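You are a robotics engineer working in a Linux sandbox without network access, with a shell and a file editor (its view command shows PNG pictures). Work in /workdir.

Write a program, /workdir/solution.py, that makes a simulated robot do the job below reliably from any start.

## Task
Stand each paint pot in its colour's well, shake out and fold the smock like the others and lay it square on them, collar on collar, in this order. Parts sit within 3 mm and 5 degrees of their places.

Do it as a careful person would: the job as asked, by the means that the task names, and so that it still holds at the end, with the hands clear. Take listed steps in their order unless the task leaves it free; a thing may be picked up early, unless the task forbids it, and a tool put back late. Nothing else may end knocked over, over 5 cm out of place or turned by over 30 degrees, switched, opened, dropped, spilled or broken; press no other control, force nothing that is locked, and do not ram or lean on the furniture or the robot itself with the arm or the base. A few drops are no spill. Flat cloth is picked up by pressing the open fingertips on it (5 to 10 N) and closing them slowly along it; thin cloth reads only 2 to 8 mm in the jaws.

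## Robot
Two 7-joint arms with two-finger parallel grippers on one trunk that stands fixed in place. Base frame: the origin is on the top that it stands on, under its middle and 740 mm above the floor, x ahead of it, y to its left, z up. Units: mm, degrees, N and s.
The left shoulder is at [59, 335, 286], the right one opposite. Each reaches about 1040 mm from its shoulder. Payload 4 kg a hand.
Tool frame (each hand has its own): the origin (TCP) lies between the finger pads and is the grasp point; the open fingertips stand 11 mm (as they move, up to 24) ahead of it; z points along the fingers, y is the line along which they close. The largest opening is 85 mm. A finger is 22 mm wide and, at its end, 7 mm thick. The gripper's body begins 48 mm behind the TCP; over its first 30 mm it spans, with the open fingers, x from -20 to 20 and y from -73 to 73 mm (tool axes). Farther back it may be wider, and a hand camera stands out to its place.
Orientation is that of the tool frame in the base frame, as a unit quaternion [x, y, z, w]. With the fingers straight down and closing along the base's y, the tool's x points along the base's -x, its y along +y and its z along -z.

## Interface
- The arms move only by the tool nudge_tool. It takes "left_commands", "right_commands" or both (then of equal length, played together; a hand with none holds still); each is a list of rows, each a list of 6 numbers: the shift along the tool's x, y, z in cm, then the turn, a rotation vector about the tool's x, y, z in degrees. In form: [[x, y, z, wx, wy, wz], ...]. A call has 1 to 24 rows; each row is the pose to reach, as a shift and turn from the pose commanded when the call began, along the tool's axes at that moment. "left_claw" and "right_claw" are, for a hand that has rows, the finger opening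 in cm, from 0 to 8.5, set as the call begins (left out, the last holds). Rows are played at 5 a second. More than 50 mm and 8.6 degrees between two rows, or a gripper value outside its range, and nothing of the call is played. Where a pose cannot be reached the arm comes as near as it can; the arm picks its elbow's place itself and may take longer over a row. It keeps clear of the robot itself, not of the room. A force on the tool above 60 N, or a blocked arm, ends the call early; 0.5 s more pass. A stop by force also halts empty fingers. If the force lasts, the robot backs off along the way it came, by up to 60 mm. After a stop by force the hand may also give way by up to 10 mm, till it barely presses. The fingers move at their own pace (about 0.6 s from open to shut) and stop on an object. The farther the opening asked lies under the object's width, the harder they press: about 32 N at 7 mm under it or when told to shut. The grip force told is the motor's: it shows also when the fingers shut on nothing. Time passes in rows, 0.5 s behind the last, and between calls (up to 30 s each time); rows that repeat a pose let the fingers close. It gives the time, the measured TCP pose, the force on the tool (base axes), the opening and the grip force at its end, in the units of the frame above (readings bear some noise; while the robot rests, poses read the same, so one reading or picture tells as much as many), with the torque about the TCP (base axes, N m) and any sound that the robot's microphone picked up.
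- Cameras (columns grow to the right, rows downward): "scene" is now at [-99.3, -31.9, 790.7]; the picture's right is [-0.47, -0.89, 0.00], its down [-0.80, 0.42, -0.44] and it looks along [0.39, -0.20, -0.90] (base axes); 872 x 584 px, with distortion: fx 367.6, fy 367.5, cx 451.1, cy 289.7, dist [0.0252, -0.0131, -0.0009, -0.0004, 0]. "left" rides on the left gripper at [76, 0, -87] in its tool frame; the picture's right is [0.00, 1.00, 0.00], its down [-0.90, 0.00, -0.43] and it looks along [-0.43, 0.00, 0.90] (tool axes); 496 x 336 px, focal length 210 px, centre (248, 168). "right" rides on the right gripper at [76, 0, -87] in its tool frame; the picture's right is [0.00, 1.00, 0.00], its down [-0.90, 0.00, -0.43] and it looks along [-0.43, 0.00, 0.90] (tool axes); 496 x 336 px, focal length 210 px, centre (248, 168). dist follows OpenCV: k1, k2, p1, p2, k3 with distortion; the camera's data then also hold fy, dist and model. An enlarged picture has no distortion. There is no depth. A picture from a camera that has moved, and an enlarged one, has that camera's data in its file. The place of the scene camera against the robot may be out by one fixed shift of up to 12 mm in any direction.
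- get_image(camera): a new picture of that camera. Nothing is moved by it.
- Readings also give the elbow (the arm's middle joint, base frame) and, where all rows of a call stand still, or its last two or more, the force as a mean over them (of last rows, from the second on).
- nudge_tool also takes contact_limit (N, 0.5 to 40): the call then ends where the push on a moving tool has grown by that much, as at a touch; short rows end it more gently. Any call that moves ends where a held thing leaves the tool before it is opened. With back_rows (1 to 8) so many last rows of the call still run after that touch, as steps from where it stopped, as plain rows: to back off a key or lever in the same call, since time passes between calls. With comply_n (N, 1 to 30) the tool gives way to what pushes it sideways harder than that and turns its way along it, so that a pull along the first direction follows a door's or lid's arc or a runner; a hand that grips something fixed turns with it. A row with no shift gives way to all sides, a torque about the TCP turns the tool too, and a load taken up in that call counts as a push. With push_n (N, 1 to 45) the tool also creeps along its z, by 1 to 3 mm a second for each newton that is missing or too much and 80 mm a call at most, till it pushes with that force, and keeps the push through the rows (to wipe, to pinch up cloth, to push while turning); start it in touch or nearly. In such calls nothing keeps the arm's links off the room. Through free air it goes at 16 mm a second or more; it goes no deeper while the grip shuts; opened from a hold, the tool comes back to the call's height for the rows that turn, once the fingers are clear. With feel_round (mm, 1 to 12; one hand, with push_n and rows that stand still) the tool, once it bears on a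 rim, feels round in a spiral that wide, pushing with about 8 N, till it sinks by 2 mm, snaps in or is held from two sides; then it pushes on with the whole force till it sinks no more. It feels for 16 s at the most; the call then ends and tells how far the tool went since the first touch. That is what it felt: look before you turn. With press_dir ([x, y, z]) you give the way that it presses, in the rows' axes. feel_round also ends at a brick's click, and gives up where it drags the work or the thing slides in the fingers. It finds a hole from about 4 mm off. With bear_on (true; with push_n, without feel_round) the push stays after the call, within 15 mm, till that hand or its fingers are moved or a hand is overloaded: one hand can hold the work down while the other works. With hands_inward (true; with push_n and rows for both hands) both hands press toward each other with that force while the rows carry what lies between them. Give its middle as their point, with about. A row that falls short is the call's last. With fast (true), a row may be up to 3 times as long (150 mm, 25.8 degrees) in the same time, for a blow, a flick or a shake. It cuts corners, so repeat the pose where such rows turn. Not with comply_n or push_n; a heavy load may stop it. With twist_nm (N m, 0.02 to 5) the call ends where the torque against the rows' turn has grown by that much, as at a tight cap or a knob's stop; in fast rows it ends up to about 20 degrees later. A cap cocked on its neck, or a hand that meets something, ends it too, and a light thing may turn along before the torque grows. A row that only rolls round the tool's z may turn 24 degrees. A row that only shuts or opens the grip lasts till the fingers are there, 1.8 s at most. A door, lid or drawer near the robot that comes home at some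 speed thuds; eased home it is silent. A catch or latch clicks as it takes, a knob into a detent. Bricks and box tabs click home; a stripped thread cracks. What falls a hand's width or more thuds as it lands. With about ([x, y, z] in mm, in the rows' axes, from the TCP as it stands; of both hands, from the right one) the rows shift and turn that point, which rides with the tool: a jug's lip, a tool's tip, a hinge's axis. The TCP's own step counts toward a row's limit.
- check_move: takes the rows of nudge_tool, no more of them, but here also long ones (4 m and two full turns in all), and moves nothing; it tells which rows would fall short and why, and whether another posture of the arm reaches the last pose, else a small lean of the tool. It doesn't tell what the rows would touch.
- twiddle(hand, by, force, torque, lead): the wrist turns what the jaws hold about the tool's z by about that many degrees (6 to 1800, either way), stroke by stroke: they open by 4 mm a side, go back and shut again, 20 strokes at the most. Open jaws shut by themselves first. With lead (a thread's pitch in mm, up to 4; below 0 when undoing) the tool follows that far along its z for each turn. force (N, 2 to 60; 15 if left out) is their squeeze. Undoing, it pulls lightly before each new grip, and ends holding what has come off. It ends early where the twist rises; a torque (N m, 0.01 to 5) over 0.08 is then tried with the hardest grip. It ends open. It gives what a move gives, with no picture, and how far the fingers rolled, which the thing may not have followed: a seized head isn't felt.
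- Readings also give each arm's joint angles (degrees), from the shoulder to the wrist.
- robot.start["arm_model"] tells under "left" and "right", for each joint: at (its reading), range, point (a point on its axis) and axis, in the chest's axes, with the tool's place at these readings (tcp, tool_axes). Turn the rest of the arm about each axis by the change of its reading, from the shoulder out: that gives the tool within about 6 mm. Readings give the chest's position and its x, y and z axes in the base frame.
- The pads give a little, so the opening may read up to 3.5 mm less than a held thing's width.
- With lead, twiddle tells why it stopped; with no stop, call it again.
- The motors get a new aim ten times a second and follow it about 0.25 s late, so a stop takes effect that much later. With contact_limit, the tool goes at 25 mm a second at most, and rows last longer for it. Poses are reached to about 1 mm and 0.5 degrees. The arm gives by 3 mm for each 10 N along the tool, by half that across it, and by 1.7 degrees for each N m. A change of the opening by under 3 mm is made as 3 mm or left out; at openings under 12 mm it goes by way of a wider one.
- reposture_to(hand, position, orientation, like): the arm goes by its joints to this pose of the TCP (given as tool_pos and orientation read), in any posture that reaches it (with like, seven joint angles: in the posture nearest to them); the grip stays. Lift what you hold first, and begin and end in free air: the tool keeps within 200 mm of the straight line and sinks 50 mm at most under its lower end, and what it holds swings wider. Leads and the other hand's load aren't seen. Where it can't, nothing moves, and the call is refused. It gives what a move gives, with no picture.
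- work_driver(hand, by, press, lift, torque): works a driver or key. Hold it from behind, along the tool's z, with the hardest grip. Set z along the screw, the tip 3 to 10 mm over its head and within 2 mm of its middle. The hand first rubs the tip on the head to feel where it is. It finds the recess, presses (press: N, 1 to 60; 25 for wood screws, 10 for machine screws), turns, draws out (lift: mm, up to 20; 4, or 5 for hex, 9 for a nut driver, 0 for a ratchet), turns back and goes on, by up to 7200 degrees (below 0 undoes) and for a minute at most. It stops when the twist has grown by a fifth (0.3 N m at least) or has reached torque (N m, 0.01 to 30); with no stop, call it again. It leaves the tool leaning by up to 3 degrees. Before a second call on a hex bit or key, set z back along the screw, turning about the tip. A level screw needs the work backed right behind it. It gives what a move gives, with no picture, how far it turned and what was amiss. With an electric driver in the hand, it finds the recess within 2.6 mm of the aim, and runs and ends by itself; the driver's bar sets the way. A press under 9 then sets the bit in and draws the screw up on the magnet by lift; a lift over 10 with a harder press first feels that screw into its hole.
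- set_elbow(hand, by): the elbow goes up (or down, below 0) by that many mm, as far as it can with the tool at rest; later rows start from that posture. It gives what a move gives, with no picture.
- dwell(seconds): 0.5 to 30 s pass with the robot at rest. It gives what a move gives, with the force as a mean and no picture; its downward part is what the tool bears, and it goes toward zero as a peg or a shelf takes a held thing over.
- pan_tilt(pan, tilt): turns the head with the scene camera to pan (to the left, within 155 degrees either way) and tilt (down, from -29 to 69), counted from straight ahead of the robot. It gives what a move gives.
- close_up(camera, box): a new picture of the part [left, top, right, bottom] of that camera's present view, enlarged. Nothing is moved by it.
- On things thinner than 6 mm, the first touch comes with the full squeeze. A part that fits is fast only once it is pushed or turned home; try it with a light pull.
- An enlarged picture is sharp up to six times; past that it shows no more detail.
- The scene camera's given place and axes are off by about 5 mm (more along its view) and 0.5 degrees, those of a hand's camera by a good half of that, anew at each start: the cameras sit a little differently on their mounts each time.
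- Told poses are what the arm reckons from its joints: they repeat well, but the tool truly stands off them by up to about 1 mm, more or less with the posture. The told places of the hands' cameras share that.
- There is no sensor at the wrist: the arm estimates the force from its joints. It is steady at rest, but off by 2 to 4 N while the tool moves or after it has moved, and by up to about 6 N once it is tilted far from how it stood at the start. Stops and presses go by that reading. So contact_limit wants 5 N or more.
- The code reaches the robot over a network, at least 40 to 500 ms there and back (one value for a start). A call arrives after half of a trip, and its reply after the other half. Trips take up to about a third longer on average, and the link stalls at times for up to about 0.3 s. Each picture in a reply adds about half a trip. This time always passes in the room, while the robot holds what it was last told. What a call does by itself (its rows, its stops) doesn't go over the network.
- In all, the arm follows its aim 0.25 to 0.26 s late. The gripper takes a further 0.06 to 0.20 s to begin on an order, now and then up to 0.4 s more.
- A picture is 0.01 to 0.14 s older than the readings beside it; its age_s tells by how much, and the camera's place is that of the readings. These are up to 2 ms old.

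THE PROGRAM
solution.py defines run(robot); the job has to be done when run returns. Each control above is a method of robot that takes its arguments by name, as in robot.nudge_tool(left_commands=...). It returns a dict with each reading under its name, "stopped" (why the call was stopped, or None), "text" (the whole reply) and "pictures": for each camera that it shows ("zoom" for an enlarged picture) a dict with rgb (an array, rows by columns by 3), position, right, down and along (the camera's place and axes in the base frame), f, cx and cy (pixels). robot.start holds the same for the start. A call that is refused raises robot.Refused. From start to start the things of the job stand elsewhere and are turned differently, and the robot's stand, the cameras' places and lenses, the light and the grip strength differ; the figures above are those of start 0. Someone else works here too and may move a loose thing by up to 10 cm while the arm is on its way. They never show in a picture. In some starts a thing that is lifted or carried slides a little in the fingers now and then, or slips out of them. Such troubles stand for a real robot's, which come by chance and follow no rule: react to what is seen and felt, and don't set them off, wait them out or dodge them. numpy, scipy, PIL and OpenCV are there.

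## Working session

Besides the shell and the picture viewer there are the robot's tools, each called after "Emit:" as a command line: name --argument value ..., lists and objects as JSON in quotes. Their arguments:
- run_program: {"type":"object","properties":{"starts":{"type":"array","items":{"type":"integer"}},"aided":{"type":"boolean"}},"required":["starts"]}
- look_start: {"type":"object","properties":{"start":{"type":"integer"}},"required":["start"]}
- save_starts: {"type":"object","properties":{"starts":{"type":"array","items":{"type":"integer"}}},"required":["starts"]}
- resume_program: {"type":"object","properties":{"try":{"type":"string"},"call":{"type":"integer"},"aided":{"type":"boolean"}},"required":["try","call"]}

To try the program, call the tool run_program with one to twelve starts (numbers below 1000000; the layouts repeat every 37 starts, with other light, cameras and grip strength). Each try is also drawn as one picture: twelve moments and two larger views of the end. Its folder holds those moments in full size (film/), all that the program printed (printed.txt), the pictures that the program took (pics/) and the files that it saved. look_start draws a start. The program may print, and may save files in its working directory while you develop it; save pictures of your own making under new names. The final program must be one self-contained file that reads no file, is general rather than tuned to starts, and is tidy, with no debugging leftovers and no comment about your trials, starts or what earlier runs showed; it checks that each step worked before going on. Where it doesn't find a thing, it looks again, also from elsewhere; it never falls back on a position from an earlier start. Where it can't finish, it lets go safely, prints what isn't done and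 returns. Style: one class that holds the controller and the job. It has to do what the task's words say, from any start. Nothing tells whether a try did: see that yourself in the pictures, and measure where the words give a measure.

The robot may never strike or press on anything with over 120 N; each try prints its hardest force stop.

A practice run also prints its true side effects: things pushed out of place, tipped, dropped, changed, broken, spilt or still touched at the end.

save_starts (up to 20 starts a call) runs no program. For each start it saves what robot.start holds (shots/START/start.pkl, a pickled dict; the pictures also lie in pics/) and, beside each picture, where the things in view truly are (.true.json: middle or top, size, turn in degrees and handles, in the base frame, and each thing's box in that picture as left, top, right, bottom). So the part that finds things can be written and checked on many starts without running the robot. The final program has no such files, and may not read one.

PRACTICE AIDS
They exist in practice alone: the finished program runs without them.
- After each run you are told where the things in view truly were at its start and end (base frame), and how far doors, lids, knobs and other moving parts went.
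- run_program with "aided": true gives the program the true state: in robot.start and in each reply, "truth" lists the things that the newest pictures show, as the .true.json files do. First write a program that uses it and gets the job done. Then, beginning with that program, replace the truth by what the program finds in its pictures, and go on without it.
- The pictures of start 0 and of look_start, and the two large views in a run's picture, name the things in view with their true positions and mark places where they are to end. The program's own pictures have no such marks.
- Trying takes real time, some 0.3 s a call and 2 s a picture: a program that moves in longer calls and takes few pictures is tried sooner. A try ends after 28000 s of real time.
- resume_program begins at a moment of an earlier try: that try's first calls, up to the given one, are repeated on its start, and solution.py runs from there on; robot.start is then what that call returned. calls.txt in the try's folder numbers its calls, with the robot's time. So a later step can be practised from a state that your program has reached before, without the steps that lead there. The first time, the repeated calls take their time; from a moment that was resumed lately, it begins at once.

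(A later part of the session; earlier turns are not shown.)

```bash
cd /workdir; ls; wc -l src/*.py solution.py; cat src/d_cloth.py
```

```text
dev
pics
runs
shots
solution.py
src
src_bak1
start0
   306 src/a_head.py
   287 src/b_core.py
   364 src/c_pots.py
   485 src/d_cloth.py
     9 src/z_note.py
  1535 solution.py
  2986 total

    # ---------------------------------------------------------------- finding the smocks

    def overlook(self, point, yaw=0):
        """A close view of what lies round a point, from straight above with the right hand's camera."""
        self.park('left')
        self.travel('right', self.view_pose('right', np.r_[point, 0], 560, bearing(self.forward) + yaw), 85, 200)
        return self.look('right')

    def cloth_patches(self, picture, height, pile=None):
        """Plane points, where the picture shows the table off the holder and a pile, and the patches of cloth there."""
        points = grid(picture['position'], 520, 3)
        tones = sample(picture, lifted(points, height))
        known = np.isfinite(tones[..., 0]) & self.on_table(points, 2)
        known &= (abs(local(points, np.r_[self.holder(), bearing(self.forward)])) > [98, 66]).any(-1)
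        if pile is not None:
            known &= (abs(local(points, pile)) > FOLDED / 2 + 20).any(-1)
        cloth = tidy(tidy(yellow(tones) & known, 0, 1), 3, 1)
        return points, known, [patch for patch in blobs(cloth) if patch.sum() > 250]

    def find_pile(self):
        """Finds the pile's middle and the heading of its collars; true if found."""
        places = [self.holder() + self.spot(80, aside) for aside in (-730, -560, -880)]
        for place in places if self.pile is None else [self.pile[:2]] + places:
            picture = self.overlook(place, -90)
            points, _, patches = self.cloth_patches(picture, PILE_TOP)
            self.keep('pile', picture, centre=place, z=PILE_TOP)
            for patch in patches + [part for patch in patches for part in blobs(tidy(patch, 0, 15))]:
                middle, size, angle = cv2.minAreaRect(points[patch].astype(np.float32))
                if (patch.sum() * 9 > 0.85 * np.prod(size) and norm(np.sort(size) - FOLDED - 10) < 45
                        and (self.smock is None or norm(self.smock - middle) > 100)):
                    frames = [np.r_[middle, wrap(angle + 90 * (size[1] > size[0]) + turn)] for turn in (0, 180)]
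                    if self.pile is None:
                        zoom = self.enlarge('right', picture, np.r_[middle, PILE_TOP], 140)
                        frame = max(frames, key=lambda frame: seams(zoom, frame))
                    else:
                        frame = min(frames, key=lambda frame: abs(wrap(frame[2] - self.pile[2])))
                    # The thin neck hardly shows, so the middle is measured from the fold.
                    self.pile = np.r_[placed([0, np.clip(FOLDED[1] - 4 - max(size), 0, 12) / 2], frame), frame[2]]
                    self.note('pile', self.pile, size)
                    return True
        return False

    def bench(self):
        """The free stretch of table between the pots and the pile: its left and right end and its depth."""
        corners = placed(grid((0, 0), 1, 2).reshape(-1, 2) * (FOLDED / 2 + 20), self.pile)
        depth = self.far - self.shoulder['right'][:2] @ self.forward - 88
        return self.holder() @ self.leftward - 105, (corners @ self.leftward).max(), depth

    def find_smock(self, height=8):
        """The points of the loose smock, those of its outline, and whether its painted front is up; None if not found."""
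        left, right, _ = self.bench()
        bench = self.spot(self.far - 210, (left + right) / 2)
        places = [self.smock, self.pile[:2] - 300 * self.forward, bench, bench - 300 * self.forward, self.lane()]
        for point in [place for place in places if place is not None]:
            for _ in range(3):
                behind = abs(wrap(bearing(point - self.shoulder['right'][:2]) - bearing(self.forward))) > 70
                picture = self.overlook(point, -90 * behind)
                points, known, patches = self.cloth_patches(picture, height, self.pile)
                if not patches:
                    break
                self.smock = points[patches[0]].mean(0)
                if norm(self.smock - point) < 90:
                    self.keep('smock', picture, pile=self.pile, centre=self.smock, z=height)
                    inner = points[cv2.erode(patches[0].astype(np.uint8), disc(4)) > 0]
                    r, g, b = sample(picture, lifted(np.vstack([inner, self.smock])[None], height))[0].T
                    paint = ((g < 0.62 * r) | (g > r) | (b > 0.62 * g)).sum()
                    self.note('paint', paint)
                    return points[patches[0]], outline_of(points, known, patches[0]), paint > 40
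                point = self.smock
        return None

    def folded_to(self, length, height):
        """Points, frame (at the left end) and size of the smock if it is an oblong of this length, else None."""
        found = self.find_smock(height)
        if not found:
            return None
        cells = found[0]
        frame, size = boxed(cells, bearing(-self.leftward))
        flat = local(cells, frame)
        neck = np.percentile(flat[flat[:, 1] > size[1] - 16, 0], [2, 98]).mean()
        bulge, fill = abs(flat[:, 0]).max() - size[0] / 2, len(cells) * 9 / np.prod(size)
        self.note('folded', frame, size, 'neck %.0f bulge %.0f fill %.2f' % (neck, bulge, fill))
        square = (abs(size - [FOLDED[0], length]) < 22).all() and bulge < 20 and fill > 0.85
        return (cells, frame, size) if square else None

    def lies_square(self):
        """Whether the smock on the pile keeps within the pile's edges."""
        picture = self.overlook(self.pile[:2], -90)
        points, _, patches = self.cloth_patches(picture, PILE_TOP + 8)
        self.keep('final', picture, centre=self.pile[:2], z=PILE_TOP + 8, reach=180)
        if not patches:
            return False
        flat = local(points[patches[0]], self.pile)
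        self.note('overhang', np.r_[flat.max(0), -flat.min(0)] - np.tile(FOLDED / 2, 2))
        return (abs(flat) < FOLDED / 2 + 22).all()

    # ---------------------------------------------------------------- handling cloth

    def pinch_poses(self, hand, point, closing, later=np.zeros(6)):
        """Costs and poses for a pinch with the jaws closing about along a heading.

        The wrist must be able to follow a later change of the pose.
        """
        options = []
        for twist, side, pitch in itertools.product(range(-60, 61, 15), (90, -90), range(-32, 33, 8)):
            p = pose(point, point[2], closing + twist + side, heading(closing + twist + side) * pitch)
            roll, last = (self.posture(hand, q)[3] for q in (p, p + later))
            if abs(roll) < 140 and abs(roll + later[3] + wrap(last - roll - later[3])) < 155:
                if self.in_reach(hand, p) and self.in_reach(hand, p + [0, 0, 40, 0, 0, 0]) and self.room(p, 45, None) > 5:
                    options.append((abs(twist) / 15 + abs(pitch) / 10 + abs(roll) / 200 + heading(p[3]) @ self.leftward / 2, p))
        return options

    def pinch_at(self, grips, opening):
        """Pinches with each hand at its grip (the arguments of pinch_poses); true if all hold."""
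        choices = itertools.product(*(self.pinch_poses(h, *grip) for h, grip in grips.items()))
        for choice in sorted(choices, key=lambda choice: sum(cost for cost, _ in choice))[:4000]:
            poses = {h: p for h, (_, p) in zip(grips, choice)}
            if len(poses) == 1 or self.gap(poses) > ARM_GAP:
                self.note('pinch', poses)
                if self.pinch(poses, opening):
                    return True
                break
        self.put_down()
        return False

    def pinch(self, poses, opening):
        """Presses open fingertips on the cloth and shuts them; true if each hand has some."""
        ways = {}
        for hand, p in poses.items():
            self.raise_elbow(hand)
            here = self.where(hand)
            ways[hand] = [pose(here, max(here[2], 130), here[3], here[4:]), pose(p, 130, p[3], p[4:]), p + [0, 0, 22, 0, 0, 0]]
        if not self.move(ways, dict.fromkeys(poses, opening)):
            return False
        self.move(poses, step=8, contact_limit=10)
        for _ in range(5):
            self.grip(dict.fromkeys(poses), 3, push_n=7)
            if min(self.state[h + '_wrist_force'][2] for h in poses) > 4:
                break
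        self.grip(dict.fromkeys(poses, 0), 2, push_n=7)
        return self.holds_cloth(*poses)

    def holds_cloth(self, *hands):
        return all(0.9 < self.width(hand) < 25 for hand in hands)

    def release(self, way=np.zeros(2)):
        """Lets the cloth go, strokes its end down along a way and lifts the hands off it."""
        hands = [h for h in HANDS if self.width(h) < 25]
        if hands:
            self.grip(dict.fromkeys(hands, 30), 2)
            steps = [np.r_[way * length, rise, 0, 0, 0] for length, rise in ((30, 4), (40, 30), (40, 110))]
            self.move({h: list(self.where(h) + steps) for h in hands}, step=28)

    def put_down(self, way=np.zeros(2)):
        """Lets the cloth go; if it is still up in the air, it is first laid on the bench."""
        high = [h for h in HANDS if self.holds_cloth(h) and self.where(h)[2] > 130]
        if high:
            for hand in set(HANDS) - set(high):
                self.park(hand)
            left, _, depth = self.bench()
            here = np.mean([self.where(h)[:3] for h in high], 0)
            marks = [np.r_[self.spot(self.far - back, left - 230), z] for back, z in ((80, max(here[2], 300)), (min(depth, 320), 70))]
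            self.move({h: [self.where(h) + np.r_[mark - here, 0, 0, 0] for mark in marks] for h in high})
            self.smock = self.spot(self.far - 200, left - 230)
        self.release(way)

    def carry(self, ahead, heights, span, middle, yaws, lean=0):
        """Poses of both hands, this far apart along the table, at their places past its edge and their heights."""
        ahead, heights = np.broadcast_to(ahead, 2), np.broadcast_to(heights, 2)
        return {h: pose(self.spot(self.far + ahead[i], middle + (0.5 - i) * span), heights[i], yaws[i], lean * self.forward)
                for i, h in enumerate(HANDS)}

    def follow(self, stations, **options):
        return self.move({h: [station[h] for station in stations] for h in HANDS}, **options)

    # ---------------------------------------------------------------- shaking out

    def tip_grip(self, hand, cells, origin, size=30):
        """The pinch at the cloth's farthest tip from a point, of those that a hand can reach."""
        for cell in cells[np.argsort(-norm(cells - origin))[::max(25, len(cells) // 60)]]:
            tip = cells[norm(cells - cell) < size].mean(0)
            grip = lifted(tip, 7), bearing(tip - origin) + 90
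            if self.on_table(tip, 12) and self.pinch_poses(hand, *grip):
                break
        return {hand: grip}

    def take_ends(self, grip, middle):
        """Lifts the smock off its middle by one grip, trails it and takes its farthest tip as well; true if both hold."""
        left, _, _ = self.bench()
        if not self.pinch_at(grip, 45):
            return False
        base, along = self.shoulder['right'][:2], bearing(self.forward)
        start = self.spot(self.far - 90, left + 65)
        way = [pose(middle, self.where('right')[2] + 300, self.where('right')[3])]
        for angle in np.linspace(bearing(middle - base), bearing(start - base), 4)[:-1]:
            way.append(pose(base + heading(angle) * np.clip(norm(middle - base), 380, 500), 620, angle))
        self.move({'right': way + [pose(start, 600, along - 30)]})
        self.move({'right': [pose(start, 400, along - 60), pose(self.spot(self.far - 150, left - 455), 200, along - 90)]})
        self.smock = self.spot(self.far - 150, left - 200)
        if self.holds_cloth('right'):
            self.travel('left', self.view_pose('left', np.r_[self.spot(self.far - 140, left - 110), 0], 450, along - 90), 85)
            picture = self.look('left')
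            self.keep('tail', picture, pile=self.pile, centre=self.smock, cam='left')
            points, _, patches = self.cloth_patches(picture, 8, self.pile)
            if patches:
                return self.pinch_at(self.tip_grip('left', points[patches[0]], self.where('right')[:2]), 45)
        self.put_down()
        return False

    def shake_out(self, middle, rise, longest):
        """Lifts the smock past the table's edge, pulls it taut and shakes it; gives the span and yaws, or None."""
        first, second = (self.where(h) for h in HANDS)
        turn = wrap(bearing(self.leftward) - bearing(first[:2] - second[:2]))
        yaws = [first[3] + turn, second[3] + turn]
        span = norm(first[:3] - second[:3]) - 15
        self.move({h: pose(p, max(p[2], 150), p[3]) for h, p in zip(HANDS, (first, second))})
        for ahead, height in ((-60, 400), (55, 420)):
            if not self.holds_cloth(*HANDS):
                return None
            self.follow([self.carry(ahead, height + rise, span, middle, yaws)])
        self.follow([self.carry(55, 420 + rise, longest, middle, yaws)], step=6, contact_limit=5)
        span = norm(self.where('left')[:2] - self.where('right')[:2]) - 10
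        self.follow([self.carry(55, 420 + rise, span, middle, yaws)])
        self.note('span', span)
        if self.holds_cloth(*HANDS):
            swings = [np.r_[self.forward * 55, -25, 0, 0, 0], np.r_[self.forward * -25, 15, 0, 0, 0]]
            self.play({h: [self.where(h) + s for s in swings * 3] + [self.where(h)] * 5 for h in HANDS}, fast=True)
        return (span, yaws) if self.holds_cloth(*HANDS) else None

    def lay_open(self):
        """Shakes out the smock that both hands hold by its ends and draws it in over the table's edge."""
        left, right, depth = self.bench()
        middle = left - 255
        held = self.shake_out(middle, np.zeros(2), 540)
        if held:
            span, yaws = held
            end = -min(depth, 360)
            short = min(span, left - right - 30)
            self.follow([self.carry(40, 230, span, middle, yaws), self.carry(-170, 200, span, middle, yaws),
                         self.carry(end + 20, 70, span, middle, yaws),
                         self.carry(end, 14, short, min(middle + (span - short) / 2, left - 15 - short / 2), yaws)], step=35)
            self.smock = self.spot(self.far - 190, middle)
        self.put_down()

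    def side_grips(self, cells, frame, side):
        """The pinches at one side's hem corner and on top of its sleeve."""
        flat = local(cells, frame) * [side, 1]
        corner = flat[((flat @ [1, -1]) - 3 * np.maximum(norm(flat - HALF_OUTLINE[1]) - 50, 0)).argmax()]
        corner = placed(flat[norm(flat - corner) < 28].mean(0) * [side, 1], frame)
        normal = heading(55)
        for lateral in range(SLEEVE_GRIP, 140, -5):
            seam = np.array([lateral, np.interp(lateral, *HALF_OUTLINE[[5, 4]].T)])
            strip = flat[(abs((flat - seam) @ across(normal)) < 5) & (norm(flat - seam) < 40)]
            seam = placed((seam + (((strip - seam) @ normal).max(initial=-40) - 8) * normal) * [side, 1], frame)
            if self.on_table(seam, 22):
                break
        return {'left': (lifted(corner, 7), frame[2] - 90 * side), 'right': (lifted(seam, 7), frame[2] - 55 * side)}

    def lay_side(self, frame):
        """Shakes out the smock that is held by one side, draws it in over the table's edge and folds that side in.

        True if the whole length of that side was stretched between the hands.
        """
        left, _, depth = self.bench()
        rise = np.array([0, abs(local(self.where('right')[:2], frame)[0]) - 138])
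        middle = left - 205
        held = self.shake_out(middle, rise, 370)
        if held:
            span, yaws = held[0] - 16, held[1]
            fold = max(-355, -depth)
            self.follow([self.carry(40, 230 + rise, span, middle, yaws), self.carry(-170, 200 + rise, span, middle, yaws),
                         self.carry(fold, 95 + 1.3 * rise, span, middle, yaws)], step=35)
            landing = fold + 38 + rise
            self.follow([self.carry(fold, 48 + rise, span, middle, yaws, -5),
                         self.carry(landing - 15, 32 + rise / 3, span, middle, yaws, -28),
                         self.carry(landing, 18, span, middle, yaws, -35)], step=18)
            self.smock = self.spot(self.far + fold + 150, left - 245)
        taut = bool(held) and held[0] > 335 and self.holds_cloth(*HANDS)
        self.put_down(self.forward)
        return taut

    # ---------------------------------------------------------------- folding

    def fold_over(self, line, pull, height):
        """Draws the pinched smock along the table and folds what is held over a line (offset, heading) on it.

        True if both hands held on.
        """
        ways = {}
        for hand in HANDS:
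            here = self.where(hand)
            way = mirrored(here[:2], *line)[0] - here[:2]
            start = here[:2] + pull
            ways[hand] = [pose(here[:2] + 0.1 * pull, 35, here[3], here[4:]), pose(start, 35, here[3])]
            ways[hand] += [pose(start + share * way, height + rise * norm(way) / 2, here[3], -lean * way / norm(way))
                           for share, rise, lean in ((0.2, 0.5, 0), (0.5, 0.7, 10), (0.8, 0.4, 28), (1, 0, 35))]
        self.move({h: way[:2] for h, way in ways.items()}, step=30)
        self.move({h: way[2:] for h, way in ways.items()}, step=22)
        held = self.holds_cloth(*HANDS)
        self.release(-heading(line[1]) if way @ heading(line[1]) < 0 else heading(line[1]))
        return held

    def lane(self):
        """Where the collar end is to lie when the smock is folded: between the holder and the table's edge."""
        ahead = self.far - 118
        shoulder = self.shoulder['left'][:2]
        return self.spot(ahead, shoulder @ self.leftward - np.sqrt(595 ** 2 - (ahead - shoulder @ self.forward) ** 2))

    def fold_far_side(self, cells, crease):
        """Folds in the held side of a smock whose near side is folded in, and draws it in line with the lane."""
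        middle = (mirrored(cells.mean(0), crease[0] - FOLDED[0] / 2, crease[1])[0] + cells.mean(0)) / 2
        pull = self.forward * ((self.lane() - middle) @ self.forward)
        self.smock = middle + pull
        return self.fold_over((crease[0] - FOLDED[0] - 8, crease[1]), pull, 18)

    def fold_sides(self):
        """Shakes the smock out and lays it anew till it is flat and face down, then folds its sides in; true if done."""
        taut, misses = False, 0
        for turn in range(14):
            found = self.find_smock()
            if not found:
                return False
            self.memo()
            cells, outline, front = found
            frame, crease, misfit = fit_smock(outline, long_sides(cells))
            side = min((1, -1), key=lambda s: mirrored(placed([[160 * s, 0], [190 * s, 338]], frame), *crease)[1].max())
            panel = -mirrored(placed([0, 200], frame), *crease)[1]
            slant = wrap(crease[1] - frame[2] + 90)
            self.note('fit', frame, np.array(crease), 'misfit %.1f panel %.0f slant %.0f area %.0f' % (misfit, panel, slant, len(cells) * .09), front, taut)
            spread = misfit < 8 and len(cells) * 9 > 60000
            if not spread or misses > 1 or heading(frame[2]) @ self.leftward > 0:
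                origin = cells.mean(0) + 300 * spread * -heading(frame[2])
                taut = False
                held = self.take_ends(self.tip_grip('right', cells, origin, 32 + 10 * misses), cells.mean(0))
                if held:
                    self.lay_open()
            else:
                held = self.pinch_at(self.side_grips(cells, frame, side), 30)
                neat = misfit < 5.5 + turn / 6 and abs(panel - 88) < 12 + turn and abs(slant) < 7 + turn / 2
                if held and taut and neat and not front:
                    return self.fold_far_side(cells, crease)
                taut = self.lay_side(frame) if held else taut
            misses = 0 if held else misses + 1
        return False

    def end_grips(self, cells, frame, height, later):
        """The pinches at both corners of a folded smock's end (the frame's origin); the left hand takes the far one."""
        flat = local(cells, frame)
        sides = np.percentile(flat[flat[:, 1] < 50, 0], [10, 90])
        points = placed([[side, flat[abs(flat[:, 0] - side) < 8, 1].min() + 8] for side in sides], frame)
        points = sorted(points, key=lambda point: -point @ self.forward)
        return {h: (lifted(point, height), frame[2], later) for h, point in zip(HANDS, points)}

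    def fold_hem(self):
        """Draws the strip into the lane and folds its hem up toward the collar; true if done."""
        for _ in range(3):
            strip = self.folded_to(HALF_OUTLINE[:, 1].max(), 8)
            if not strip:
                return False
            self.memo()
            cells, frame, size = strip
            along = heading(frame[2])
            pull = self.lane() - placed([0, size[1]], frame)
            pull += self.forward * ((self.lane() - frame[:2] - pull) @ self.forward)
            crease = size[1] - FOLDED[1] - 10
            if self.pinch_at(self.end_grips(cells, frame, 10, np.r_[pull + 2 * crease * along, 0, 0, -35 * along]), 30):
                self.smock = self.lane() + self.leftward * FOLDED[1] / 2
                return self.fold_over((frame[:2] @ along + crease, frame[2]), pull, 26)
        return False

    # ---------------------------------------------------------------- piling

    def push_board(self, goal):
        """Pushes the pile's board toward a frame by a long edge.

        Both open fingers push, which steers it. Where that is out of reach, the shut fingers push it a short way.
        """
        side = np.sign((goal[:2] - self.pile[:2]) @ heading(self.pile[2] + 90))

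        def behind(frame, gap, z):
            way = side * heading(frame[2] + 90)
            return pose(frame[:2] - way * (PILE_BOARD[0] / 2 + 11 + gap), z, bearing(-way), lean * way)

        opening, low = 85, -9
        for lean in (8, 0, -8):
            if self.in_reach('right', behind(self.pile, 22, 20)):
                break
        else:
            opening, low, goal = 0, 8, np.r_[placed([-110 * side, 0], self.pile), self.pile[2]]
        self.travel('right', behind(self.pile, 22, 120), opening, 170)
        self.move({'right': behind(self.pile, 22, low + 30)})
        if self.move({'right': behind(self.pile, 22, low)}, step=8, contact_limit=10):
            self.move({'right': [behind(self.pile, 0, low), behind(goal, 0, low)]}, step=16)
            self.pile = goal
        self.move({'right': [behind(self.pile, 22, self.where('right')[2] + 3), behind(self.pile, 30, 170)]})

    def slide_pile(self, goal):
        """Slides the pile on its board to a frame; true if it is there."""
        for _ in range(4):
            if abs(local(goal[:2], self.pile)[0]) < 20:
                break
            self.push_board(goal)
            if not self.find_pile():
                return False
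        return norm(self.pile[:2] - goal[:2]) < 40 and abs(wrap(self.pile[2] - goal[2])) < 15

    def landing(self, frame, size):
        """Where the pile is to stand for both hands to reach it, beside the folded smock."""
        aside = min(placed([0, size[1]], frame) @ self.leftward - 135, self.holder() @ self.leftward - 255)
        ahead, spare = self.pile[:2] @ self.forward, 0.2 * abs(aside - self.pile[:2] @ self.leftward)
        ahead = min(np.clip(self.shoulder['right'][:2] @ self.forward + 300, ahead - spare, ahead + spare), self.far - 135)
        return np.r_[self.spot(ahead, aside), bearing(-self.forward)]

    def turn_onto_pile(self, frame, size, turn):
        """Lifts the smock that is held by its fold (the frame's origin), turns it and draws it onto the pile."""
        first = {h: self.where(h) for h in HANDS}
        span = norm(first['left'][:2] - first['right'][:2]) + 2

        def station(middle, z, angle, lean=0):
            return {h: pose(middle + side * span / 2 * heading(frame[2] + 90 + angle), z, first[h][3] + angle * (1 - 30 / turn),
                            lean * heading(frame[2] + angle)) for h, side in zip(HANDS, (1, -1))}

        outward = -heading(self.pile[2])
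        top, near, end = placed([0, 140], frame), self.pile[:2] - 150 * outward, size[1] / 2 - 21
        lift = [station(placed([0, along], frame), z, 0) for along, z in ((25, 70), (70, 150), (130, 230), (140, 300))]
        swing = [station(top + share * (near - top), 305, turn * min(1, 1.5 * share)) for share in (1 / 3, 2 / 3, 1)]
        lay = [station(self.pile[:2] + along * outward, PILE_TOP + z, turn, lean) for along, z, lean in (
            (-150, 195, 0), (-100, 190, 0), (end - 120, 150, 0), (end - 55, 95, 12), (end - 15, 45, 25), (end, 20, 30))]
        self.follow(lift + swing, step=42)
        self.follow(lay, step=26)
        held = self.holds_cloth(*HANDS)
        self.release(outward)
        self.smock = None
        return held

    def stack(self):
        """Lays the folded smock on the pile, which stands beside it; true if it lies square there."""
        for _ in range(3):
            package = self.folded_to(FOLDED[1], 28)
            if not package:
                return False
            self.memo()
            cells, frame, size = package
            turn = wrap(self.pile[2] - frame[2] + 180)
            later = np.r_[self.pile[:2] + 60 * heading(self.pile[2]) - frame[:2], 0, turn - 30, 0, 0]
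            if self.pinch_at(self.end_grips(cells, frame, 20, later), 45):
                return self.turn_onto_pile(frame, size, turn) and self.lies_square()
        return False

    def put_smock_away(self):
        """Shakes out, folds and piles the smock, anew if it comes out untidy; gives what isn't done."""
        if not self.find_pile():
            return 'the pile was not found, so the smock is not folded'
        for attempt in range(4):
            if attempt and self.smock is None:
                middle = placed([0, 40], self.pile)
                if self.take_ends({'right': (lifted(middle, PILE_TOP + 15), self.pile[2])}, middle):
                    self.lay_open()
            package = self.fold_sides() and self.fold_hem() and self.folded_to(FOLDED[1], 28)
            if package and self.find_pile():
                home = self.pile
                stacked = self.slide_pile(self.landing(*package[1:])) and self.stack()
                self.memo()
                if not self.slide_pile(home):
                    return 'the pile is not back in its place'
                if stacked:
                    return None
        return 'the smock does not lie neatly folded on the pile'

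    # ---------------------------------------------------------------- the job

    def run(self):
        if not self.survey():
            print('Not done: the table and the wells were not found, so nothing was moved.')
            return
        for hand in HANDS:
            self.unwind(hand)
        if self.stand_pots():
            undone = self.put_smock_away()
        else:
            undone = f'pots not in their wells ({", ".join(c for c in COLOURS if c not in self.seated)}), and the smock'
        for hand in HANDS:
            self.park(hand)
        print(f'Not done: {undone}.' if undone else 'Done.')
```

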